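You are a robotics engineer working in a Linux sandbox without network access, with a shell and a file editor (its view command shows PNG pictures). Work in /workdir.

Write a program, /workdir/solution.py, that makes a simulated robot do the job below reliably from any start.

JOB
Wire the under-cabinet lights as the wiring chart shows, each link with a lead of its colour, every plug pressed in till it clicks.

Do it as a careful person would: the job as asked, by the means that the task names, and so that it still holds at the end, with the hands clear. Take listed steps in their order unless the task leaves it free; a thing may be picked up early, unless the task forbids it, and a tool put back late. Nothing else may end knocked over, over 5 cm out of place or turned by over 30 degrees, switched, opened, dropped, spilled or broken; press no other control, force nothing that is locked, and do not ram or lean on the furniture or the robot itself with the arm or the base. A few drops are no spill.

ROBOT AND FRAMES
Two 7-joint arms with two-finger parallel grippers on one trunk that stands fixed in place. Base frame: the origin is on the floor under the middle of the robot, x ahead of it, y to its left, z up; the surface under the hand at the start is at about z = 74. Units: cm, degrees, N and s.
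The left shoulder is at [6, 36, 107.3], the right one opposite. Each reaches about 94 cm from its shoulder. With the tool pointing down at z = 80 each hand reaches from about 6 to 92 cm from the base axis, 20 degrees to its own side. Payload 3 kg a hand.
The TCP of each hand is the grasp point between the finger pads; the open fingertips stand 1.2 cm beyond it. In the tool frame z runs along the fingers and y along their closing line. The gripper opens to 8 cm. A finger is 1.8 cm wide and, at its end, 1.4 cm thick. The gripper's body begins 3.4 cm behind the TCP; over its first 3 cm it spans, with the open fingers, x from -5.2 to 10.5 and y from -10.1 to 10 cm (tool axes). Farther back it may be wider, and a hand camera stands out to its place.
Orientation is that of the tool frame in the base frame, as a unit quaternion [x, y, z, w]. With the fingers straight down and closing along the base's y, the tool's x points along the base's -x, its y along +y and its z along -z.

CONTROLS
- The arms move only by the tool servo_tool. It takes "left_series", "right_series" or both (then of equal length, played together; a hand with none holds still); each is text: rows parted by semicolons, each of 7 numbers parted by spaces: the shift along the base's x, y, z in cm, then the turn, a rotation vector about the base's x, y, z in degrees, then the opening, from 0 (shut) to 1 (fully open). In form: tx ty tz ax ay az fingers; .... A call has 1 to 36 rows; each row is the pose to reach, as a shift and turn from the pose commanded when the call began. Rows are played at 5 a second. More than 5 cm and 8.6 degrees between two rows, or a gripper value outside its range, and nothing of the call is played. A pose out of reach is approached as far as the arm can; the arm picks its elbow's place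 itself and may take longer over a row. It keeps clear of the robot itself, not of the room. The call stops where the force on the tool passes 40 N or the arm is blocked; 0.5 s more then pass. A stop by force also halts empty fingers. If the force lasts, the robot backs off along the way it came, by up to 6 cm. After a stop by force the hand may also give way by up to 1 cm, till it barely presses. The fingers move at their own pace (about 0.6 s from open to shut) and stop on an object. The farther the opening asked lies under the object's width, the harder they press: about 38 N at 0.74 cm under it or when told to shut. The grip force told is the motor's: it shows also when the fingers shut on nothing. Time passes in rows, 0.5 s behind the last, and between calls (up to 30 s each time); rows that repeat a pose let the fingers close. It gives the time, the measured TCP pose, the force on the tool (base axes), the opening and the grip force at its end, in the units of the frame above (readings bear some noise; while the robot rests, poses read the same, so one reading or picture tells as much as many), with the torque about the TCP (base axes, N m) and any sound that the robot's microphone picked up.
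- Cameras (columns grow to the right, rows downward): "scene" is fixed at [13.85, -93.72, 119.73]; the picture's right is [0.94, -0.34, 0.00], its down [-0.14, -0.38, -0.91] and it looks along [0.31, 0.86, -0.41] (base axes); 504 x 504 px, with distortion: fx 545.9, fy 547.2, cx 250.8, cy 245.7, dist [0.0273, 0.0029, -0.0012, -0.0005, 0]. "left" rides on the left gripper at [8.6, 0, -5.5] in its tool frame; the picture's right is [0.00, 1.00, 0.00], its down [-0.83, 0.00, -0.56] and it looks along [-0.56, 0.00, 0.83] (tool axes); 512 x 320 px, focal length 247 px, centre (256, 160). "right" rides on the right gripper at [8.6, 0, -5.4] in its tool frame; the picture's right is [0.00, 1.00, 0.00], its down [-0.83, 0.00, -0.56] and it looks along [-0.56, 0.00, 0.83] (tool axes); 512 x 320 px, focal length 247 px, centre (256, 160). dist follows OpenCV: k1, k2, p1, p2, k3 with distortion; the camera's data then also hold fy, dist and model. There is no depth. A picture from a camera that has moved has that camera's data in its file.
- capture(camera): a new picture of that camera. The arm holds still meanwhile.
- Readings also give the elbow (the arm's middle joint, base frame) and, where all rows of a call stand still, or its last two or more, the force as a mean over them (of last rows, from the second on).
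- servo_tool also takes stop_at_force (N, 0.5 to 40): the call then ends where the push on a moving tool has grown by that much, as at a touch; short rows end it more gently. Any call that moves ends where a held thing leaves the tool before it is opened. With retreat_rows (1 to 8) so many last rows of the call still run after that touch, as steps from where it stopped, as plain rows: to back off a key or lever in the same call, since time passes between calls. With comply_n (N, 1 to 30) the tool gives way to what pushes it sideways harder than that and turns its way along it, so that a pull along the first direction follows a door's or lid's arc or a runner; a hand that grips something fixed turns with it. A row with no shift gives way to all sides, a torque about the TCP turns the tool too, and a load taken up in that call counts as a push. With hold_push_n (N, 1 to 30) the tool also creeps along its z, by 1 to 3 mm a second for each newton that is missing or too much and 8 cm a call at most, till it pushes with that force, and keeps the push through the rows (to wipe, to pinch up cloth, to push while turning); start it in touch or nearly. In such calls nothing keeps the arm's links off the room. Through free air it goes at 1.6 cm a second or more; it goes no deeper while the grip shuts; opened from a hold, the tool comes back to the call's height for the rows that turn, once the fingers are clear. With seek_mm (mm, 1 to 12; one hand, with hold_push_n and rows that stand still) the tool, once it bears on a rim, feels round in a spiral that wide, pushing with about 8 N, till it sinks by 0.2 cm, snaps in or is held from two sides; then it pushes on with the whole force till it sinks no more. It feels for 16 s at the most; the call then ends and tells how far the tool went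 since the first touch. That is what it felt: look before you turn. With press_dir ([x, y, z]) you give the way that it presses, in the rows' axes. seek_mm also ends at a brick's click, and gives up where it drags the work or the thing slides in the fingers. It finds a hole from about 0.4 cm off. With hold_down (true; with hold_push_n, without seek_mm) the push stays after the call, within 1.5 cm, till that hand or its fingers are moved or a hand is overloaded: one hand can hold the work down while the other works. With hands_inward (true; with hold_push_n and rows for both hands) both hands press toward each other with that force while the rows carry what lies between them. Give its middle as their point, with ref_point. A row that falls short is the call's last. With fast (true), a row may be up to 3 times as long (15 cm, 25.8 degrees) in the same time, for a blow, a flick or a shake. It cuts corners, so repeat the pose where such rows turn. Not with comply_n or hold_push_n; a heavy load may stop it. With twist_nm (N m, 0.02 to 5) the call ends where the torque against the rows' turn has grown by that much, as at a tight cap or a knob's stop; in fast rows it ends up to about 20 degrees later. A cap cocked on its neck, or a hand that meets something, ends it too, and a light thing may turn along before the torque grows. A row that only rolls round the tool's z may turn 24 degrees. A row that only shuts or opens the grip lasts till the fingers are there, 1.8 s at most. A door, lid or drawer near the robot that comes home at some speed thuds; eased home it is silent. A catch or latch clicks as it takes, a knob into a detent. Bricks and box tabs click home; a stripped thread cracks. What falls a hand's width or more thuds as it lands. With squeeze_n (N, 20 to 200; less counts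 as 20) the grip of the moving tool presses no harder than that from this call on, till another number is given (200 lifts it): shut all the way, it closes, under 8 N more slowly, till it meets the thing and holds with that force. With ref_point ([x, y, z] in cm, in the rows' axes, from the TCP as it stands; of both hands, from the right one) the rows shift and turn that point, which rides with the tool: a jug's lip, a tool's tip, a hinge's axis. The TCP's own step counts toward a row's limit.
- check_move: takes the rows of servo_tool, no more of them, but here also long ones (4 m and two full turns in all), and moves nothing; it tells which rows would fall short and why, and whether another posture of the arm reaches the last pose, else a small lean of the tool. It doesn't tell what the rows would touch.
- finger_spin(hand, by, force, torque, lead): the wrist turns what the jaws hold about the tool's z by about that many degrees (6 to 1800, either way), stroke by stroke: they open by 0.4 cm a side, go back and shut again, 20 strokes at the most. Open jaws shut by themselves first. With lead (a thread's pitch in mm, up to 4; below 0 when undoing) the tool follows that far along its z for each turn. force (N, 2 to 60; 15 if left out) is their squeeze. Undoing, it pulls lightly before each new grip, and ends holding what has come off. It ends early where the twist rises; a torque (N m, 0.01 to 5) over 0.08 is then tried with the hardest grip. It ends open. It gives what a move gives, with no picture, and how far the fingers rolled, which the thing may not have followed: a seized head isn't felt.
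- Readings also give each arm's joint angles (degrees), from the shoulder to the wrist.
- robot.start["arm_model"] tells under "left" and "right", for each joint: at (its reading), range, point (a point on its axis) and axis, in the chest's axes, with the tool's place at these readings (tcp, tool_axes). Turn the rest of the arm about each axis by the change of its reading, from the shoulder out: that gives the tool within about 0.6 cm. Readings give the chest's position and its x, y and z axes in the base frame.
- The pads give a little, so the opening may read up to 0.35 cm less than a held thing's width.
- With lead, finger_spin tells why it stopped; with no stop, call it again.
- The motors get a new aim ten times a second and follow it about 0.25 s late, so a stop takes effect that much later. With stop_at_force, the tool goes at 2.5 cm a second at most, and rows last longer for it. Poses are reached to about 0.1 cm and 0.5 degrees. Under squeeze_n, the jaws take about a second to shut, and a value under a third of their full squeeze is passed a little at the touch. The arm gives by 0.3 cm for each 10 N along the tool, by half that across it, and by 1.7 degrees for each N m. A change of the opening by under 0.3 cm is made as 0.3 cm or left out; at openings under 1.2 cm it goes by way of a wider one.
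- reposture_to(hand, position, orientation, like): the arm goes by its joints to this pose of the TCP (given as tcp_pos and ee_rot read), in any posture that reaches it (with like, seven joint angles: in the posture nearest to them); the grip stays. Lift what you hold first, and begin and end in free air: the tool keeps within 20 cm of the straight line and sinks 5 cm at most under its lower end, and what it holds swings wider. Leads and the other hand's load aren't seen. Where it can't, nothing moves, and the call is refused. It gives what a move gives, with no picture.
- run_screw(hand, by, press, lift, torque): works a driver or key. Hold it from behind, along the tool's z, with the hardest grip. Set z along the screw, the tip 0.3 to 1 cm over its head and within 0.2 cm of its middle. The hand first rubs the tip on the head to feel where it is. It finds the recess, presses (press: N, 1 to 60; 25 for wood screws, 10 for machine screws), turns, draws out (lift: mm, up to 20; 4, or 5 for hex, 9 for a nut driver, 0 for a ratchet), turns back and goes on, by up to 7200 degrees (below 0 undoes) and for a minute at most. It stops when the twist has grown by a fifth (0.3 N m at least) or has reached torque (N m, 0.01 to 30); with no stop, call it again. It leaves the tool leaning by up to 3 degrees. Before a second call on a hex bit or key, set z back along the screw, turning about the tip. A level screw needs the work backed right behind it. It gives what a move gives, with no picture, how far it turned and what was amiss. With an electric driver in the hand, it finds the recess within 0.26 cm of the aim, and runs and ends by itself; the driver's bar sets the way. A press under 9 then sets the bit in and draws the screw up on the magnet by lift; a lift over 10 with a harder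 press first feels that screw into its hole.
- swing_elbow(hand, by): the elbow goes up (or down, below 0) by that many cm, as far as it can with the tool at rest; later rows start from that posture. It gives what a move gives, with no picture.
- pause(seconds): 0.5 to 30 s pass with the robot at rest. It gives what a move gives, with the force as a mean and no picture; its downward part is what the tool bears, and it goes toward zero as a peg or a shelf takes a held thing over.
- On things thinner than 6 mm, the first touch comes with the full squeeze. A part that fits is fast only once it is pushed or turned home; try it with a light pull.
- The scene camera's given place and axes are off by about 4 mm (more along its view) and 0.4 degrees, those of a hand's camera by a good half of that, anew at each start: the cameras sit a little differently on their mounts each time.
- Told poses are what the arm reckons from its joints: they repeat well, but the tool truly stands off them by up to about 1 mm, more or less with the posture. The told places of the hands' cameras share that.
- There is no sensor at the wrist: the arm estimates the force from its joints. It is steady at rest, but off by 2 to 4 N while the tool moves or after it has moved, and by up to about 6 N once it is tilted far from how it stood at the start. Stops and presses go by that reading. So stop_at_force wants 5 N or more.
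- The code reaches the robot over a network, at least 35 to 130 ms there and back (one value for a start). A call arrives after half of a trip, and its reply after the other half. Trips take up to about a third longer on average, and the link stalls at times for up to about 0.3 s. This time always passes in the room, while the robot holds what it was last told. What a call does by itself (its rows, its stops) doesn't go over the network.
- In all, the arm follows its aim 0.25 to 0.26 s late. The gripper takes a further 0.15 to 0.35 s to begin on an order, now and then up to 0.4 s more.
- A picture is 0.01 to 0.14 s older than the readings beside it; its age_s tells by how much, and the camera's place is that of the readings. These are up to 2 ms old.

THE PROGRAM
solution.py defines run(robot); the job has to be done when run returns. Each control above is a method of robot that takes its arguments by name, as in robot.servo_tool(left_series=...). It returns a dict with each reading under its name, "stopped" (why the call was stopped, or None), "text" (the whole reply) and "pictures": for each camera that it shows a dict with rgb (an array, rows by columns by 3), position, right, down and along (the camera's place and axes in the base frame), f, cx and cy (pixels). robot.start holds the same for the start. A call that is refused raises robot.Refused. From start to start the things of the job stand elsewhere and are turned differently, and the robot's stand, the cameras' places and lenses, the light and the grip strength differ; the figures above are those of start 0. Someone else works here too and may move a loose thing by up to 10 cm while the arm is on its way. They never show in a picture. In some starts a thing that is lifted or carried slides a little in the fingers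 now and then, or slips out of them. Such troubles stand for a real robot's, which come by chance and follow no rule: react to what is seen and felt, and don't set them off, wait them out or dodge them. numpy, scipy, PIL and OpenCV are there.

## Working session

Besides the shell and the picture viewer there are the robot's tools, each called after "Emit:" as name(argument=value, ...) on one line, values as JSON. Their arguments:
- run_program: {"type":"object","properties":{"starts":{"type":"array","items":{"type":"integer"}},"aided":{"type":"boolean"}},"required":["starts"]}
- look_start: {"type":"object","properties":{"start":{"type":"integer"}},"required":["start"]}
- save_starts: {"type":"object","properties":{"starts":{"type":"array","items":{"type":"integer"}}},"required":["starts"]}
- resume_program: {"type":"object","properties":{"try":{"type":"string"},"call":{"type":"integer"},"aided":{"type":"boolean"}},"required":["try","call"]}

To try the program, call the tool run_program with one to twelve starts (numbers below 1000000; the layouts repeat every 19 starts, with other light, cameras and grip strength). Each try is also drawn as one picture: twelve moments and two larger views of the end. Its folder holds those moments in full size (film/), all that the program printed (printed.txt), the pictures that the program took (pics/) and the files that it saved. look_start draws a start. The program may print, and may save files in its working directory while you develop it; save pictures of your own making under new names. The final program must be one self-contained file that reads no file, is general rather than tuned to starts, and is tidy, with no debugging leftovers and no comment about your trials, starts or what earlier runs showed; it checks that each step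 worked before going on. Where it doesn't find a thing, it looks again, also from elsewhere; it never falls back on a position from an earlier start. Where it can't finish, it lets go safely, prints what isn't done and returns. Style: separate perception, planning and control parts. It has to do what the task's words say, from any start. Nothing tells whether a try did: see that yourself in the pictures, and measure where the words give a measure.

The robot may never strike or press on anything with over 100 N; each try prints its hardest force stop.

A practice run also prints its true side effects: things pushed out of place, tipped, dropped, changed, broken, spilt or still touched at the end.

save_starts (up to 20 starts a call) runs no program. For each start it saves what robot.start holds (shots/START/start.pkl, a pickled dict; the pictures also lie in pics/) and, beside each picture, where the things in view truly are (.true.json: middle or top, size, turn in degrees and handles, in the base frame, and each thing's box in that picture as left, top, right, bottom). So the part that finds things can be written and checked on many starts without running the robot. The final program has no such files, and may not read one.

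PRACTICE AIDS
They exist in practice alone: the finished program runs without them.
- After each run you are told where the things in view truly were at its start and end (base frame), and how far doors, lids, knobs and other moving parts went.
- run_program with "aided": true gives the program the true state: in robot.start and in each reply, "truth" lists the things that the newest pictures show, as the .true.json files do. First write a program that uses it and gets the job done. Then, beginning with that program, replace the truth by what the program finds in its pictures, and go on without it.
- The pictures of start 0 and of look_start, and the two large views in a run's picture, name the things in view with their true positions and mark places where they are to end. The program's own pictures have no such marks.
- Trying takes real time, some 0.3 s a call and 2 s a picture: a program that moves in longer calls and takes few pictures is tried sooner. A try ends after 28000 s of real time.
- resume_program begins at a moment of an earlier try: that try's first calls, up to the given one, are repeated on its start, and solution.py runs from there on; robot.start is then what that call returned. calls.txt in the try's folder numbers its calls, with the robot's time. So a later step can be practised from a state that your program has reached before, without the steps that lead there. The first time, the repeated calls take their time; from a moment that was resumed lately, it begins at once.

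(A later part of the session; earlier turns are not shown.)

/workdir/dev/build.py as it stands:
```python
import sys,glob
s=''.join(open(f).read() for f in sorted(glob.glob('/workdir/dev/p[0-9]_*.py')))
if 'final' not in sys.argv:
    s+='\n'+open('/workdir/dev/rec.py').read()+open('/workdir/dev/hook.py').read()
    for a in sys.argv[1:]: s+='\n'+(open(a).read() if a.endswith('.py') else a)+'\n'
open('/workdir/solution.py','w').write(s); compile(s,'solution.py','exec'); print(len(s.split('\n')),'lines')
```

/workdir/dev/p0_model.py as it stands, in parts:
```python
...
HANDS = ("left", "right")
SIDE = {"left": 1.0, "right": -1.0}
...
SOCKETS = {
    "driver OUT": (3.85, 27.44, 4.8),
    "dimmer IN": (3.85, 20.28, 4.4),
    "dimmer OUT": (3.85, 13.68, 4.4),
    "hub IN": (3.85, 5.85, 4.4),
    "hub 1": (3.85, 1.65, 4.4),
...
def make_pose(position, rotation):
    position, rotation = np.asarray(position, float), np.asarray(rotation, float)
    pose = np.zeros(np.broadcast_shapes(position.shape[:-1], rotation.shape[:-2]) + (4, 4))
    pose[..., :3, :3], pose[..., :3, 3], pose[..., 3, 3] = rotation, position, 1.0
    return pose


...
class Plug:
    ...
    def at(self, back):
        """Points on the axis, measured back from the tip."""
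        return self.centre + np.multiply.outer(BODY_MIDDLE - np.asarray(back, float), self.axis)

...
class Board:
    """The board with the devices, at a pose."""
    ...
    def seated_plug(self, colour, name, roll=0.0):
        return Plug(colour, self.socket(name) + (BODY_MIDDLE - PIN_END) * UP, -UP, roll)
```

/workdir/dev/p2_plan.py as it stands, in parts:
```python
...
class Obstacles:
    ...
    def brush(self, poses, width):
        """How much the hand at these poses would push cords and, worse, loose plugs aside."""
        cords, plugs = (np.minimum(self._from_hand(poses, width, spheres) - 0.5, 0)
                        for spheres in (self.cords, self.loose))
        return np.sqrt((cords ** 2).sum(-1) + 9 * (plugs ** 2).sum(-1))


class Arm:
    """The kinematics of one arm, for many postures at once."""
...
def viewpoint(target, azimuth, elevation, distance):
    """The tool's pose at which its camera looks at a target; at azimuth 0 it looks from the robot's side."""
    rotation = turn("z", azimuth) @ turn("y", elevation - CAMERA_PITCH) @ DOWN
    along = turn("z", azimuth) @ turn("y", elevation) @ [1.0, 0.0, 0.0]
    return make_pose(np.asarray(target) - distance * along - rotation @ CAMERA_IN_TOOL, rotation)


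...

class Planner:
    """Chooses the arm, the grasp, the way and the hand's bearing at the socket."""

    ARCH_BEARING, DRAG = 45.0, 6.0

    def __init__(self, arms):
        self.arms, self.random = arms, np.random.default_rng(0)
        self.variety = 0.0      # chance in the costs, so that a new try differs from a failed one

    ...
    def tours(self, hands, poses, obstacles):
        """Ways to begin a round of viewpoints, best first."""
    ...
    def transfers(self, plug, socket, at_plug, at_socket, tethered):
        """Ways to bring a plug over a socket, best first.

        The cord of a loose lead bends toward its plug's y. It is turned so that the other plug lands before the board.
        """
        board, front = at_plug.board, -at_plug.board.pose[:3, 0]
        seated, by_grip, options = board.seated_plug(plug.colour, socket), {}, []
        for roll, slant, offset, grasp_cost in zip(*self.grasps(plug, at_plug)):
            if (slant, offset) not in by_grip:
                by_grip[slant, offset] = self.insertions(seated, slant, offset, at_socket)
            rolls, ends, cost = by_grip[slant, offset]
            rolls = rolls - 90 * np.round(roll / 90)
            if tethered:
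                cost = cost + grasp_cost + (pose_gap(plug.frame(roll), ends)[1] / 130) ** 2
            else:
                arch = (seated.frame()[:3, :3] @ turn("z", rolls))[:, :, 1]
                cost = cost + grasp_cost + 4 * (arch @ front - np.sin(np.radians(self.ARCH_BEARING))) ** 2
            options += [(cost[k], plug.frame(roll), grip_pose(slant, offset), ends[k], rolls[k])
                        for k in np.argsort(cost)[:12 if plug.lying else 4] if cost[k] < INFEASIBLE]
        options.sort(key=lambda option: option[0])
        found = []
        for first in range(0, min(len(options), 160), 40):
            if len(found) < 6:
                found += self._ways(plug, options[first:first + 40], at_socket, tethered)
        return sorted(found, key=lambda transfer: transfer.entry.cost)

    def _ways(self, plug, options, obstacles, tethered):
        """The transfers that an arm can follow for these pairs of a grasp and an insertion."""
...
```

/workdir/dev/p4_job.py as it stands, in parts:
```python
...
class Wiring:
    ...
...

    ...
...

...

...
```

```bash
        """The rows that lead the hand through poses, as an argument of servo_tool."""
        start, poses = self.pose(hand), np.array(poses)
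        rows = np.c_[poses[:, :3, 3] - start[:3, 3], rotation_vector(poses[:, :3, :3] @ start[:3, :3].T),
                     np.full(len(poses), self.opening[hand] / FULL_WIDTH)]
        return {hand + "_series": ";".join(" ".join(f"{value:.3f}" for value in row) for row in rows)}

    def in_reach(self, hand, poses):
        """Whether the arm can follow a path from where it stands."""
        poses = subdivide([self.pose(hand), *poses], 40.0, 50.0)
        return "every row is in reach" in self.call("check_move", **self.series(hand, poses))["text"]

    def follow(self, hand, poses, step=4.0, angle=7.5, **options):
        """Move through poses. Gives why the move was stopped, or None."""
        rows = subdivide([self.pose(hand), *poses], step, angle)
        while rows:
            turned = pose_gap(self.pose(hand), np.array(rows[:36]))[1]
            count = max(1, int(np.argmax(np.r_[turned, 180] > 150)))
            part, rows = subdivide([self.pose(hand), rows[0]], 4.8, 8.3) + rows[1:count], rows[count:]
            part, rows = part[:36], part[36:] + rows
            stopped = self.call("servo_tool", **self.series(hand, part), **options)["stopped"]
            if stopped:
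                return stopped
        return None

    def go(self, hand, poses, **options):
        """Move through poses, which must succeed."""
        stopped = self.follow(hand, poses, **options)
        distance, angle = pose_gap(self.pose(hand), poses[-1])
        if stopped or distance > 1.0 or angle > 4.0:
            raise Setback(f"the {hand} hand did not arrive: {stopped or 'it fell short'}")

    def stay(self, hand, rows, **options):
        return self.call("servo_tool", **self.series(hand, [self.pose(hand)] * rows), **options)["stopped"]

    def set_fingers(self, hand, width):
        self.opening[hand] = width
        self.stay(hand, 4)

    def reposture(self, hand, pose, joints):
        self.call("reposture_to", hand=hand, position=pose[:3, 3].tolist(),
                  orientation=Rotation.from_matrix(pose[:3, :3]).as_quat().tolist(), like=list(map(float, joints)))
        if pose_gap(self.pose(hand), pose)[0] > 1.5:
            raise Setback(f"the {hand} arm did not reach its new posture")

E
sed -i 's/^import itertools$/import itertools\nimport re/' dev/p0_model.py
cat > dev/p4_job.py <<'E'

# ======================================================================================================
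# The job
# ======================================================================================================

def note(*words):
    pass


class Wiring:
    """Finds the board and the leads, and plugs one lead after the other in."""

    TRIES_IN_A_ROW, ROUNDS = 5, 3

    def __init__(self, robot):
        self.rig = Rig(robot)
        self.planner = Planner(self.rig.arms())
        self.board = None
        self.loose = []         # plugs last seen lying on the table
        self.seated = {}        # socket -> plug
        self.parked = set()
        self.pops = 0           # how many plugs were heard to come out when the sockets were last looked at

    # ------------------------------------------------------------------------------------ getting about

    def obstacles(self, without=(), cords=()):
        pairs = [(self.seated[a], self.seated[b]) for _, a, b in LINKS if {a, b} <= set(self.seated)]
        loose = [plug for plug in self.loose if all(plug.gap(other) > 1.2 for other in without)]
        return Obstacles(self.board, self.seated.values(), loose,
                         [cord_between(*pair) for pair in pairs + pair_up(loose)] + list(cords))

    def rise(self, hand):
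        """Up to where the arm may swing freely."""
        pose = self.rig.pose(hand)
        if pose[2, 3] < GATE_Z - 3:
            self.rig.follow(hand, [at_height(pose, max(pose[2, 3], LOOSE_CARRY_Z)), gate_over(pose)])
        if self.rig.pose(hand)[2, 3] < LOOSE_CARRY_Z - 1:
            raise Setback(f"the {hand} hand cannot rise")

    def park(self, hand):
        if hand not in self.parked:
            self.rise(hand)
            place = make_pose([32.0, 62.0 * SIDE[hand], GATE_Z + 6], turn("z", 45 * SIDE[hand]) @ DOWN)
            self.rig.reposture(hand, place, [-45.0, -25.0, 0.0, 140.0, 0.0, 60.0, 0.0])
            self.parked.add(hand)

    def enter(self, entry, path, obstacles):
        """Bring a hand to its gate, with the other one out of the way. Tells whether it can follow a path from there."""
        rig, hand = self.rig, entry.hand
        self.park(HANDS[1 - HANDS.index(hand)])
        self.rise(hand)
        self.parked.discard(hand)
        try:
            rig.reposture(hand, entry.gate, entry.joints)
        except Setback:
            return False
        rig.opening[hand] = FULL_WIDTH
        return self.planner.can_follow(hand, rig.joints(hand), [entry.gate, *path], obstacles) and rig.in_reach(hand, path)

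    def look(self, poses, hands=HANDS):
        """Pictures from those of the viewpoints that are in reach."""
        obstacles, views = self.obstacles(), []
        for entry in self.planner.tours(sorted(hands, key=self.parked.__contains__), poses, obstacles):
            if self.enter(entry, poses, obstacles):
                for pose in poses:
                    self.rig.go(entry.hand, [pose])
                    views.append(self.rig.view(entry.hand))
                return views
        half = len(poses) // 2
        return self.look(poses[:half], hands) + self.look(poses[half:], hands) if half else []

    # ------------------------------------------------------------------------------------ finding things

    def locate_board(self):
        """Find the board, fit it to its sockets with both hands' cameras, and note the leads before it."""
        self.park("left")
        views = []
        for y in (0.0, -22.0, 22.0):
            self.rise("right")
            self.rig.go("right", [make_pose([42.0, y, GATE_Z], turn("y", -10) @ DOWN)])
            views.append(self.rig.view("right"))
            self.board = find_board(views)
            if self.board:
                break
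        else:
            raise Setback("the board is not to be seen")
        at, views = self.board.point, []
        for hand, middle, end in (("right", -14.0, -27.0), ("left", 4.0, 15.0)):
            side = SIDE[hand]
            views += self.look([viewpoint(at((7, middle, 4)), -35 * side, 60, 22),
                                viewpoint(at((8, middle + 4 * side, 4)), 0, 80, 23),
                                viewpoint(at((7, end, 4)), 35 * side, 62, 21)] + self.table_viewpoints(side), [hand])
        self.board, holes = refine_board(self.board, views, self.rig.mounts)
        note("board", self.board.place, len(holes), len(set(holes)), self.rig.mounts)
        if len(set(holes)) < 5:
            raise Setback("the sockets are not where the board's shape puts them")
        self.note_loose(views)

    def table_viewpoints(self, side):
        return [viewpoint(self.board.point((-14, y * side, 0)), 0, elevation, 34) for y, elevation in ((33, 82), (11, 70))]

    def board_viewpoints(self, side):
        return [viewpoint(self.board.point((5, y * side, 5)), azimuth * side, elevation, 27)
                for y, azimuth, elevation in ((27, 25, 42), (20, -25, 50), (3, 20, 38))]

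    def note_loose(self, views):
        low, high = self.board.point((-36, -52, 0)), self.board.point((-0.5, 52, 0))
        self.loose = [plug for colour in COLOURS for plug in find_plugs(views, self.board, colour, low, high, True)
                      if plug.score > 0.68]
        note("loose", [(p.colour, p.centre[:2].round(1).tolist(), round(float(p.score), 2)) for p in self.loose])

    def survey(self):
        views = [view for side in (-1, 1) for view in self.look(self.table_viewpoints(side))]
        self.note_loose(views)
        return views

    def free_plugs(self, views, colour, low, high):
        """The plugs of a colour within a box, in any pose, that are not in a socket."""
        low = np.r_[low[:2], self.board.place[2] + 0.4]
        plugs = [plug for plug in find_plugs(views, self.board, colour, low, high, False)
                 if plug.score > 0.62 and all(plug.gap(other) > 1.0 for other in self.seated.values())]
        plugs = [refine_plug(views, self.board, plug, False) for plug in plugs[:8]]
        note("free", [(to_inner(self.board.pose, [p.centre])[0].round(1).tolist(), p.axis.round(2).tolist(), round(p.roll), round(p.score, 2)) for p in plugs])
        return [plug for plug in plugs if plug.score > 0.68]

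    def look_around(self, colour, target, lift):
        """The free plugs of a colour around a place, and the pictures that show them."""
        bearing = self.planner.variety * self.planner.random.uniform(-10, 10)
        views = self.look([viewpoint(target, azimuth + bearing, elevation, distance + lift) for azimuth, elevation, distance in
                           ((-50, 52, 23), (0, 45, 22), (50, 52, 23), (0, 80, 26))])
        return self.free_plugs(views, colour, target - [14, 16, 0], target + [14, 16, 8]), views

    def find_tethered(self, colour, socket):
        """The free plug of the lead whose other plug sits in this socket, or None."""
        for offset, lift in (((-6.0, 0.0, -2.5), 0.0), ((2.0, 0.0, 0.0), 4.0)):
            plugs, views = self.look_around(colour, self.board.point(np.add(SOCKETS[socket], offset)), lift)
            others = [plug for lead in pair_up(plugs) for plug in lead if plug.lying] + self.loose
            plugs = [plug for plug in plugs if plug.gap(self.seated[socket]) < CORD_LENGTH
                     and all(other.colour != colour or plug.gap(other) > 1.5 for other in others)]
            if plugs:
                return max(plugs, key=lambda plug: plug.score - 0.3 * plug.axis[2]), views
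        return None, []

    def find_loose(self, colour, socket, afresh):
        """Plugs of a loose lead of this colour, each facing its lead's other plug, and pictures that show them."""
        views = self.survey() if afresh else []
        leads = [lead for lead in pair_up(self.loose) if lead[0].colour == colour]
        if leads and (not afresh or self.planner.random.random() < 0.7):
            distances = [np.linalg.norm(lead[0].centre + lead[1].centre - 2 * self.board.socket(socket)) / 2
                         + 10 * self.planner.variety * self.planner.random.random() for lead in leads]
            one, other = leads[np.argmin(distances)]
            return [one.facing(other.centre), other.facing(one.centre)], []
        views += [view for side in (-1, 1) for view in self.look(self.board_viewpoints(side))]
        for guess in self.free_plugs(views, colour, self.board.point((-36, -52, 0)), self.board.point((20, 52, 10)))[:3]:
            plugs, views = self.look_around(colour, guess.centre, 4.0 * (guess.centre[0] > self.board.place[0]))
            plugs = sorted(plugs, key=guess.gap)[:2]
            if plugs:
                return [plug.facing(other.centre) for plug, other in zip(plugs, plugs[::-1])], views
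        raise Setback(f"no loose {colour} lead is to be seen")

    def inspect(self):
        """Look at the sockets, and forget the plugs that are not in them."""
        views = [view for side in (-1, 1) for view in self.look(self.board_viewpoints(side))]
        self.pops = self.rig.sounds.count("pop")
        for socket, plug in list(self.seated.items()):
            score, seen_from = plug_scores(views, self.board, plug.colour, plug.centre, plug.axis)
            note("inspect", socket, round(float(score), 2), round(float(seen_from), 1), refine_plug(views, self.board, plug, False).centre - plug.centre)
            if score < 0.2 and seen_from > 1:
                del self.seated[socket]

    # ------------------------------------------------------------------------------------ handling a plug

    def approach(self, transfers, obstacles):
        """Bring a hand over its plug, in the first way that the arm can follow."""
        for transfer in transfers[:8]:
            if self.enter(transfer.entry, [transfer.hover, transfer.frame @ transfer.grip, *transfer.carry], obstacles):
                note("transfer", transfer.entry.hand, round(transfer.entry.cost, 2), "slant", round(np.degrees(np.arctan2(-transfer.grip[0, 2], transfer.grip[2, 2]))), "offset", transfer.grip[0, 3], "droll", round(float(np.degrees(np.arccos(np.clip(transfer.frame[:3, 1] @ transfer.plug.frame()[:3, 1], -1, 1))))), "grasp z", transfer.hover[:3, 2].round(2), "end z", transfer.carry[-1][:3, 2].round(2), len(transfers))
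                self.rig.go(transfer.entry.hand, [transfer.hover])
                return transfer
        raise Setback("no way is found to bring the plug to its socket")

    def aim(self, transfer, views):
        """The plug's frame after a last look from the hand that is to take it."""
        plug, newest = transfer.plug, self.rig.view(transfer.entry.hand)
        seen = refine_plug(views + [newest], self.board, plug, plug.lying)
        score, seen_from = plug_scores([newest], self.board, seen.colour, seen.centre, seen.axis)
        note("hover", seen.centre - plug.centre, seen.axis - plug.axis, round(seen.score, 2), round(float(score), 2), round(float(seen_from), 2))
        note_truth(seen)
        if score < 0.45 and (seen_from > 0.6 or not views):
            raise Setback("the plug is no longer where it was")
        closing = unit(transfer.frame[:3, 1] - seen.axis * (transfer.frame[:3, 1] @ seen.axis))
        return make_pose(seen.at(0), np.c_[np.cross(closing, seen.axis), closing, seen.axis])

    def grasp(self, hand, frame, grip):
        rig = self.rig
        rig.opening[hand] = APPROACH_WIDTH
        rig.go(hand, [backed_off(frame, frame @ grip, distance) for distance in (6.0, 3.0)], step=2.0)
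        rig.follow(hand, [frame @ grip], step=0.5, stop_at_force=8)
        if pose_gap(rig.pose(hand), frame @ grip)[0] > 0.6:
            raise Setback("something is in the fingers' way")
        rig.set_fingers(hand, 0.0)
        if not rig.holds_plug(hand):
            raise Setback("the fingers missed the plug")

    def carry(self, hand, way):
        rig = self.rig
        rig.go(hand, way[1:], step=2.5)
        if not rig.holds_plug(hand):
            raise Setback("the plug slipped out of the fingers")

    def press_home(self, hand, grip, obstacles):
        """Feel for the socket under the held plug and press the plug in till it clicks."""
        rig, snaps = self.rig, self.rig.sounds.count("snap")
        over = rig.pose(hand)
        outward = (over @ np.linalg.inv(grip))[:3, 0]
        down = dict(press_dir=[0, 0, -1])

        def clicked():
            if not rig.holds_plug(hand):
                raise Setback("the plug slipped out of the fingers")
            return rig.sounds.count("snap") > snaps

        for offset in (0.0, 0.7, -0.7):
            if offset:
                rig.go(hand, [at_height(rig.pose(hand), over[2, 3]), shifted(over, offset * outward)], step=1.0)
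            felt = rig.stay(hand, 3, hold_push_n=25, seek_mm=6, **down) or ""
            note("seek", offset, (rig.pose(hand)[:3, 3] - over[:3, 3]).round(2), "radial", round((rig.pose(hand)[:3, 3] - over[:3, 3]) @ outward, 2), rig.sounds.count("snap") > snaps)
            if clicked():
                return
            if "sank" in felt:
                # A plug that sits askew in the fingers jams; rocking about its tip sets it upright.
                tilt, toward = 0.0, np.copysign(1.0, (rig.pose(hand)[:3, 3] - over[:3, 3]) @ outward)
                for angle in toward * np.array([5, 10, 15, -5, -10, -15, 0]):
                    pose = rocked(rig.pose(hand), grip, angle - tilt)
                    if self.planner.can_follow(hand, rig.joints(hand), [rig.pose(hand), pose], obstacles):
                        rig.follow(hand, [pose, pose, pose], angle=2.0, hold_push_n=25 if angle else 30, **down)
                        tilt = angle
                        note("rock", angle, rig.sounds.count("snap") > snaps)
                        if clicked():
                            return
        raise Setback("the plug does not go home")

    def put_back(self, hand, way):
        """Carry a held plug back along the way that it came."""
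        way = subdivide(way, 2.0, 6.0)
        distance, angle = pose_gap(self.rig.pose(hand), np.array(way))
        back = way[np.argmin(distance + angle / 10)::-1]
        if len(back) < 3 or not self.rig.follow(hand, back[:-2], step=2.5):
            self.rig.follow(hand, back[-2:], step=0.5, stop_at_force=8)

    def let_go(self, hand, grip):
        rig = self.rig
        rig.set_fingers(hand, max(RELEASE_WIDTH, rig.width(hand) + 0.6))
        pose = rig.pose(hand)
        frame = pose @ np.linalg.inv(grip)
        rig.follow(hand, [backed_off(frame, pose, 2.0), backed_off(frame, pose, 6.0)], step=1.5, stop_at_force=12)
        self.rise(hand)

    def plug_in(self, transfers, views, socket):
        """Take a plug to a socket and press it in. If that fails, the plug is put back and the hand is clear."""
        obstacles = self.obstacles()
        transfer = self.approach(transfers, obstacles)
        hand, frame, way = transfer.entry.hand, self.aim(transfer, views), []
        try:
            self.grasp(hand, frame, transfer.grip)
            way = [self.rig.pose(hand), shifted(self.rig.pose(hand), 2.0 * UP), *transfer.carry[1:]]
            self.carry(hand, way)
            dev_view(self.rig, hand)
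            self.press_home(hand, transfer.grip, obstacles)
            self.seated[socket] = self.board.seated_plug(transfer.plug.colour, socket, transfer.roll)
        except Setback:
            if way and self.rig.holds_plug(hand):
                self.put_back(hand, way)
            raise
        finally:
            self.let_go(hand, transfer.grip)

    # ------------------------------------------------------------------------------------ the links

    def begin_lead(self, plugs, views, socket):
        """Bring one of these plugs of a loose lead into a socket."""
        transfers = []
        for plug in plugs:
            obstacles = self.obstacles(without=[plug])
            transfers += self.planner.transfers(plug, socket, obstacles, self.obstacles(without=plugs), False)
        self.plug_in(sorted(transfers, key=lambda transfer: transfer.entry.cost), views, socket)
        self.loose = [plug for plug in self.loose if all(plug.gap(taken) > 1.5 for taken in plugs)]

    def finish_lead(self, colour, taken, empty):
        """Bring the free plug of a half-done link into its socket, or lay the lead out anew where that can't be done."""
        plug, views = self.find_tethered(colour, taken)
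        transfers = []
        if plug:
            note_truth(plug)
            own_cord = cord_between(self.seated[taken], plug)[:-2]
            transfers = self.planner.transfers(plug, empty, self.obstacles([plug], [own_cord]), self.obstacles(), True)
        if transfers:
            self.plug_in(transfers, views, empty)
        else:
            raise Setback("no tethered plug")

    def advance(self, link, afresh):
        """Do the next step of a link."""
        colour, first, second = link
        note("=====", link, afresh)
        if first in self.seated:
            self.finish_lead(colour, first, second)
        elif second in self.seated:
            self.finish_lead(colour, second, first)
        else:
            self.begin_lead(*self.find_loose(colour, first, afresh), first)

    def open_links(self):
        return [link for link in LINKS if not set(link[1:]) <= set(self.seated)]

    def wire(self, link):
        failures = 0
        while link in self.open_links() and failures < self.TRIES_IN_A_ROW:
            self.planner.variety = 0.4 * failures
            try:
                self.advance(link, failures > 0)
                if self.rig.sounds.count("pop") > self.pops:
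                    self.inspect()
            except Setback as setback:
                failures += 1
                print(f"{link[0]} lead, {link[1]} to {link[2]}: {setback}")
                note("SETBACK", setback)
                dev_scene(self.rig)

    def work(self):
        try:
            self.locate_board()
            for _ in range(self.ROUNDS):
                for link in self.open_links():
                    self.wire(link)
                self.inspect()
                if not self.open_links():
                    break
        except Setback as setback:
            print(setback)
        for hand in HANDS:
            try:
                self.park(hand)
            except Setback as setback:
                print(setback)
        for colour, first, second in self.open_links():
            print(f"Not done: the {colour} link between {first} and {second}.")


def run(robot):
    Wiring(robot).work()
E
python - <<'E'
s=open('/workdir/dev/hook.py').read()
s=s.replace("global note,note_truth,dev_view","global note,note_truth,dev_view,dev_scene").replace("    def dev_view(rig,h): rig.view(h)\n","    def dev_view(rig,h): rig.view(h)\n    def dev_scene(rig): rig.call('capture',camera='scene')\n")
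open('/workdir/dev/hook.py','w').write(s)
E
cat > tmp/t3.py <<'E'
exec(open('/workdir/dev/load.py').read())
s=pickle.load(open('shots/0/start.pkl','rb'))
chest=make_pose(s['chest position'],np.array(s['chest axes']).T)
arms={h:Arm(s['arm_model'][h],chest,SIDE[h]) for h in HANDS}
pl=Planner(arms)
def show(T,n=2):
    for x in T[:n]: print('     ',x.entry.hand,'%.2f'%x.entry.cost,x.entry.joints.round(),'slant %.0f'%np.degrees(np.arctan2(-x.grip[0, 2], x.grip[2, 2])),x.grip[0,3],'grasp z',x.hover[:3,2],'end z',x.carry[-1][:3,2],'arch',b.seated_plug('w','hub 2',x.roll).frame()[:3,1])
for bx,by in ((49.8,-9.2),(65,-4),(50,11)):
    b=Board(bx,by,74,0); seated={}
    for (col,a,c),(px,py,an) in zip(LINKS,[(-10,4,-31),(-6,-8,0),(-7,-35,-10),(-12,14,-5),(-13,34,36),(-4,-22,5)]):
        ax=turn('z',an)@[1,0,0]; p=Plug(col,b.point((px,py,.65)),ax); q=Plug(col,p.centre+4.5*np.cross(UP,ax),ax)
        cords=[cord_between(seated[u],seated[v]) for _,u,v in LINKS if u in seated and v in seated]
        t=time.time(); T=[]
        for u,v in((p,q),(q,p)): T+=pl.transfers(u.facing(v.centre),a,Obstacles(b,seated.values(),[v],cords),Obstacles(b,seated.values(),[],cords),False)
        T.sort(key=lambda x:x.entry.cost); print(bx,by,a,len(T),'%.1fs'%(time.time()-t)); show(T,1)
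        seated[a]=b.seated_plug(col,a,T[0].roll); sg=np.sign(seated[a].frame()[1,1])
        f=Plug(col,b.socket(a)+[-6.3,5*sg,0],unit([-.53,-.53*sg,-.66]),30*sg); f.centre[2]=75.6
        t=time.time(); T=pl.transfers(f,c,Obstacles(b,seated.values(),[],cords+[cord_between(seated[a],f)[:-2]]),Obstacles(b,seated.values(),[],cords),True)
        print('  ',c,len(T),'%.1fs'%(time.time()-t)); show(T,1); seated[c]=b.seated_plug(col,c)
E
time python tmp/t3.py
```

```text
49.8 -9.2 hub 2 46 3.6s
      right 2.10 [-24. -28.  74. 137. -31.  47. -78.] slant 40 0.93 grasp z [ 0.66 -0.39 -0.64] end z [ 0.56 -0.32 -0.77] arch [-0.5  -0.87  0.  ]
   range IN 29 2.2s
      left 3.07 [  30.   40.   46.   71.  -40.   98. -130.] slant -42 -0.9 grasp z [ 0.11  0.36 -0.93] end z [ 0.67  0.   -0.74] arch [ 0. -1.  0.]
49.8 -9.2 hub 1 51 3.2s
      left 2.47 [ -2.  34.  76. 112. -90.  74. -69.] slant 40 0.93 grasp z [ 0.77 -0.   -0.64] end z [ 0.49 -0.41 -0.77] arch [-0.64 -0.77  0.  ]
   sink IN 40 2.3s
      right 2.77 [-87.  58. 115. 148. -49.  53. -94.] slant -42 -0.9 grasp z [ 0.11  0.36 -0.93] end z [ 0.51 -0.43 -0.74] arch [-0.64 -0.77  0.  ]
49.8 -9.2 hub 3 12 3.1s
      left 3.26 [  87.   51.  -31.   60.  -18.   51. -111.] slant 46 0.93 grasp z [ 0.68 -0.12 -0.72] end z [ 0.55  0.46 -0.69] arch [-0.64  0.77  0.  ]
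   nook IN 46 2.3s
      left 1.95 [-38.  36.  94. 125. -55.  45. -69.] slant -50 -0.9 grasp z [ 0.24 -0.3  -0.92] end z [ 0.72  0.26 -0.64] arch [ 0.34 -0.94  0.  ]
49.8 -9.2 dimmer OUT 60 3.6s
      right 3.07 [-29. -23.  79. 132.  -7.  34.  63.] slant -58 -0.93 grasp z [ 0.53 -0.05 -0.85] end z [ 0.65 -0.55 -0.53] arch [-0.64 -0.77  0.  ]
   hub IN 67 2.0s
      left 2.33 [100.  10. -51. 111. -12.  74.  29.] slant 42 0.9 grasp z [ 0.11  0.36 -0.93] end z [ 0.67  0.   -0.74] arch [-0. -1.  0.]
49.8 -9.2 driver OUT 38 3.0s
      right 2.34 [ 92.  19. -37. 111.  -4.  24.  27.] slant -58 -0.93 grasp z [ 0.43  0.31 -0.85] end z [ 0.73 -0.42 -0.53] arch [-0.5  -0.87  0.  ]
   dimmer IN 56 2.3s
      right 2.62 [  -3.    4.   53.  124.   10.   33. -114.] slant -42 -0.9 grasp z [ 0.11  0.36 -0.93] end z [ 0.63 -0.23 -0.74] arch [-0.34 -0.94  0.  ]
49.8 -9.2 corner IN 19 3.5s
      left 2.85 [ 58.  39.  13.  69. -42.  68.  88.] slant -58 -0.93 grasp z [ 0.53  0.05 -0.85] end z [ 0.73 -0.42 -0.53] arch [-0.5  -0.87  0.  ]
   range OUT 16 2.0s
      right 2.79 [  88.   62. -124.  148.   67.   93.  -41.] slant 50 0.9 grasp z [ 0.24  0.3  -0.92] end z [ 0.13  0.75 -0.64] arch [ 0.98 -0.17  0.  ]
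65 -4 hub 2 67 3.5s
      right 2.18 [-55. -30.  99. 121. -28.  47. -83.] slant 40 0.93 grasp z [ 0.66 -0.39 -0.64] end z [ 0.56 -0.32 -0.77] arch [-0.5  -0.87  0.  ]
   range IN 22 2.1s
      left 3.11 [  25.   52.   49.   53.  -53.  103. -143.] slant -42 -0.9 grasp z [ 0.11  0.36 -0.93] end z [ 0.67  0.   -0.74] arch [ 0. -1.  0.]
65 -4 hub 1 82 3.9s
      right 2.89 [-38. -19.  66. 140.   5.  19.  26.] slant -58 -0.93 grasp z [ 0.53  0.   -0.85] end z [ 0.65 -0.55 -0.53] arch [-0.64 -0.77  0.  ]
   sink IN 31 2.3s
      right 3.06 [  11.    1.   13.  124.   24.   43. -148.] slant -42 -0.9 grasp z [ 0.11  0.36 -0.93] end z [ 0.51 -0.43 -0.74] arch [-0.64 -0.77  0.  ]
65 -4 hub 3 15 3.6s
      right 3.69 [-21. -13.  24. 139.   3.  39.  10.] slant -75 -0.93 grasp z [ 0.25 -0.04 -0.97] end z [ 0.62  0.74 -0.26] arch [-0.77  0.64  0.  ]
   nook IN 52 2.5s
      left 1.73 [ 33.   9.   4. 116.   9.  33.  56.] slant 50 0.9 grasp z [ 0.24 -0.3  -0.92] end z [ 0.77  0.   -0.64] arch [-0. -1.  0.]
65 -4 dimmer OUT 85 3.9s
      right 3.08 [ 86.  15. -31. 112. -56.  43. -79.] slant 40 0.93 grasp z [ 0.76 -0.07 -0.64] end z [ 0.56  0.32 -0.77] arch [-0.5   0.87  0.  ]
   hub IN 55 2.5s
      right 1.88 [ 67.  43. -26.  62.  -5.  81.  22.] slant 50 0.9 grasp z [ 0.24 -0.3  -0.92] end z [ 0.72 -0.26 -0.64] arch [-0.34 -0.94  0.  ]
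65 -4 driver OUT 54 3.9s
      right 2.44 [  51.   28.    9.   95.  -67.   22. -102.] slant 40 0.93 grasp z [ 0.62  0.45 -0.64] end z [ 0.56  0.32 -0.77] arch [-0.5   0.87  0.  ]
   dimmer IN 15 2.3s
      left 4.10 [ -30.  -13.   38.  137.   12.   37. -143.] slant -60 -0.9 grasp z [ 0.28 -0.03 -0.96] end z [ 0.85  0.15 -0.5 ] arch [ 0.17 -0.98  0.  ]
65 -4 corner IN 27 3.7s
      right 2.74 [ -93.   43.  110.  146. -108.   39.  -93.] slant 40 0.93 grasp z [ 0.76  0.07 -0.64] end z [ 0.41  0.49 -0.77] arch [-0.77  0.64  0.  ]
   range OUT 17 2.4s
      right 2.31 [ 13.  -7.   2. 131. -27.  50.   7.] slant 50 0.9 grasp z [ 0.24 -0.3  -0.92] end z [ 0.26  0.72 -0.64] arch [ 0.94 -0.34  0.  ]
50 11 hub 2 34 3.2s
      right 2.36 [-57. -59.  95.  97.  30.  68.  68.] slant -58 -0.93 grasp z [ 0.45 -0.27 -0.85] end z [ 0.65 -0.55 -0.53] arch [-0.64 -0.77  0.  ]
   range IN 46 2.2s
      left 2.90 [  32.    1.   17.  118.  -20.   74. -147.] slant -42 -0.9 grasp z [ 0.11  0.36 -0.93] end z [ 0.43  0.51 -0.74] arch [ 0.77 -0.64  0.  ]
50 11 hub 1 57 3.6s
      right 2.36 [-30. -36.  78. 137.  21.  31.  36.] slant -58 -0.93 grasp z [ 0.53  0.   -0.85] end z [ 0.65 -0.55 -0.53] arch [-0.64 -0.77  0.  ]
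   sink IN 25 2.3s
      right 3.26 [ -50.   30.   98.  130.  -20.   39. -100.] slant -34 -0.9 grasp z [-0.02  0.41 -0.91] end z [ 0.55 -0.1  -0.83] arch [-0.17 -0.98  0.  ]
50 11 hub 3 54 3.6s
      left 2.22 [ -55.  -29.  108.  119.  -31.   21. -100.] slant 40 0.93 grasp z [ 0.75 -0.13 -0.64] end z [ 0.49  0.41 -0.77] arch [-0.64  0.77  0.  ]
   nook IN 56 2.9s
      right 1.89 [  30.   16.   30.  101.  -30.   76. -135.] slant -50 -0.9 grasp z [ 0.24 -0.3  -0.92] end z [ 0.75 -0.13 -0.64] arch [-0.17 -0.98  0.  ]
50 11 dimmer OUT 32 3.0s
      right 3.48 [ 95.  32. -40.  88.  -3.  56.  68.] slant -65 -0.93 grasp z [ 0.42 -0.04 -0.91] end z [ 0.85 -0.31 -0.42] arch [-0.34 -0.94  0.  ]
   hub IN 46 2.7s
      right 1.81 [ 84.  12. -30. 114.   8.  33.  75.] slant 50 0.9 grasp z [ 0.24  0.3  -0.92] end z [ 0.72 -0.26 -0.64] arch [-0.34 -0.94  0.  ]
50 11 driver OUT 4 4.6s
      right 7.87 [  56.   57.   24.   46.  -45.   54. -132.] slant 55 0.93 grasp z [ 0.46  0.34 -0.82] end z [ 0.77  0.28 -0.57] arch [ 0.34 -0.94  0.  ]
   dimmer IN 19 2.8s
      right 2.95 [ 60.  32.   3.  81. -23.  46. -77.] slant -60 -0.9 grasp z [ 0.39  0.22 -0.89] end z [ 0.87  0.   -0.5 ] arch [ 0. -1.  0.]
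50 11 corner IN 62 4.5s
      left 2.32 [-37. -39.  86. 129.  21.  37.  44.] slant -58 -0.93 grasp z [ 0.53  0.05 -0.85] end z [ 0.73  0.42 -0.53] arch [-0.5   0.87  0.  ]
   range OUT 27 3.0s
      left 2.55 [ -18.    6.   68.  125.    6.   33. -111.] slant -42 -0.9 grasp z [ 0.11 -0.36 -0.93] end z [ 0.67  0.   -0.74] arch [ 0. -1.  0.]
real	1m48.727s
user	1m46.148s
sys	0m2.253s
```

```bash
cd /workdir && python - <<'E'
s=open('dev/p2_plan.py').read()
s=s.replace('''        for first in range(0, min(len(options), 160), 40):
            if len(found) < 6:
                found += self._ways(plug, options[first:first + 40], at_socket, tethered)
        return sorted(found, key=lambda transfer: transfer.entry.cost)
''','''        for first in range(0, min(len(options), 160), 40):
            if len(found) < 6 or found[0].entry.cost > options[first][0] + 1.5:
                found = cheapest_first(found + self._ways(plug, options[first:first + 40], at_socket, tethered))
        return found
''')
s=s.replace('''class Planner:''','''def cheapest_first(transfers):
    return sorted(transfers, key=lambda transfer: transfer.entry.cost)


class Planner:''')
open('dev/p2_plan.py','w').write(s)
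s=open('dev/p4_job.py').read()
s=s.replace("sorted(transfers, key=lambda transfer: transfer.entry.cost)","cheapest_first(transfers)")
open('dev/p4_job.py','w').write(s)
E
cat > tmp/fake.py <<'E'
# kinematic stand-in: catches plain programming errors before a real try
exec(open('/workdir/dev/load.py').read())
s=pickle.load(open('shots/0/start.pkl','rb'))
chest=make_pose(s['chest position'],np.array(s['chest axes']).T)
arms={h:Arm(s['arm_model'][h],chest,SIDE[h]) for h in HANDS}
pl=Planner(arms)
class W(Wiring):
    def __init__(s): pass
for bx,by in ((49.8,-9.2),(65,-4),(50,11),(65,11),(64,-9)):
    w=W(); w.board=Board(bx,by,74,0); w.seated={n:w.board.seated_plug('w',n) for n in SOCKETS}; w.loose=[]; ob=w.obstacles(); at=w.board.point
    o=[]
    for side,hand,middle,end in ((-1,'right',-14,-27),(1,'left',4,15)):
        o.append(pl.tours([hand],[viewpoint(at((7, middle, 4)), -35 * side, 60, 22),viewpoint(at((8, middle + 4 * side, 4)), 0, 80, 23),viewpoint(at((7, end, 4)), 35 * side, 62, 21)] + w.table_viewpoints(side),ob))
        o.append(pl.tours(HANDS,w.table_viewpoints(side),ob)); o.append(pl.tours(HANDS,w.board_viewpoints(side),ob))
    for n in ('driver OUT','hub 2','corner IN'):
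        for off,lift in (((-6,0,-2.5),0),((2,0,0),4)):
            tg=at(np.add(SOCKETS[n],off)); P=[viewpoint(tg,a,e,d+lift) for a,e,d in ((-50, 52, 23), (0, 45, 22), (50, 52, 23), (0, 80, 26))]
            o.append(pl.tours(HANDS,P,ob))
    print(bx,by,[' '.join('%s%.1f'%(e.hand[0],e.cost) for e in x) for x in o], 'brush',ob.brush(np.array(w.board_viewpoints(1)+w.board_viewpoints(-1)),8.0))
E
time python tmp/fake.py; python dev/build.py
```

```text
49.8 -9.2 ['r0.3', 'r0.8', 'r0.9', 'l0.1', 'l0.1 r1.3', 'l0.1 r0.7', 'l0.2 r0.9', 'l0.1', 'l0.0 r0.7', 'l0.6 r0.7', 'r1.1', 'r0.8'] brush [0. 0. 0. 0. 0. 0.]
65 -4 ['r1.1', 'r0.7', 'r0.7', '', 'l0.1', 'l0.0 r1.2', 'l0.1', 'l0.4', 'r0.7 l1.2', '', 'r0.7', 'r0.8'] brush [0. 0. 0. 0. 0. 0.]
50 11 ['r0.1', 'l0.3 r0.7', 'l0.2 r0.7', 'l0.3', 'l0.3', 'l0.3', 'l0.5', 'l0.2', 'l0.1 r0.7', 'l0.1 r0.8', 'l0.4 r0.8', 'r0.7'] brush [0. 0. 0. 0. 0. 0.]
65 11 ['', 'r0.6', 'l0.2 r0.7', 'l1.5', 'l0.1', 'l0.1', 'l0.1', 'l0.3', 'l0.1', '', 'r0.7', 'r1.2'] brush [0. 0. 0. 0. 0. 0.]
64 -9 ['r0.5', 'r0.7', 'r0.7', '', 'l0.0', 'l0.1 r0.8', 'l0.1', 'l0.4', 'r0.7', 'r1.4', 'r0.7', 'r0.8'] brush [0. 0. 0. 0. 0. 0.]
1413 lines
real	0m7.376s
user	0m7.403s
sys	0m0.067s
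```

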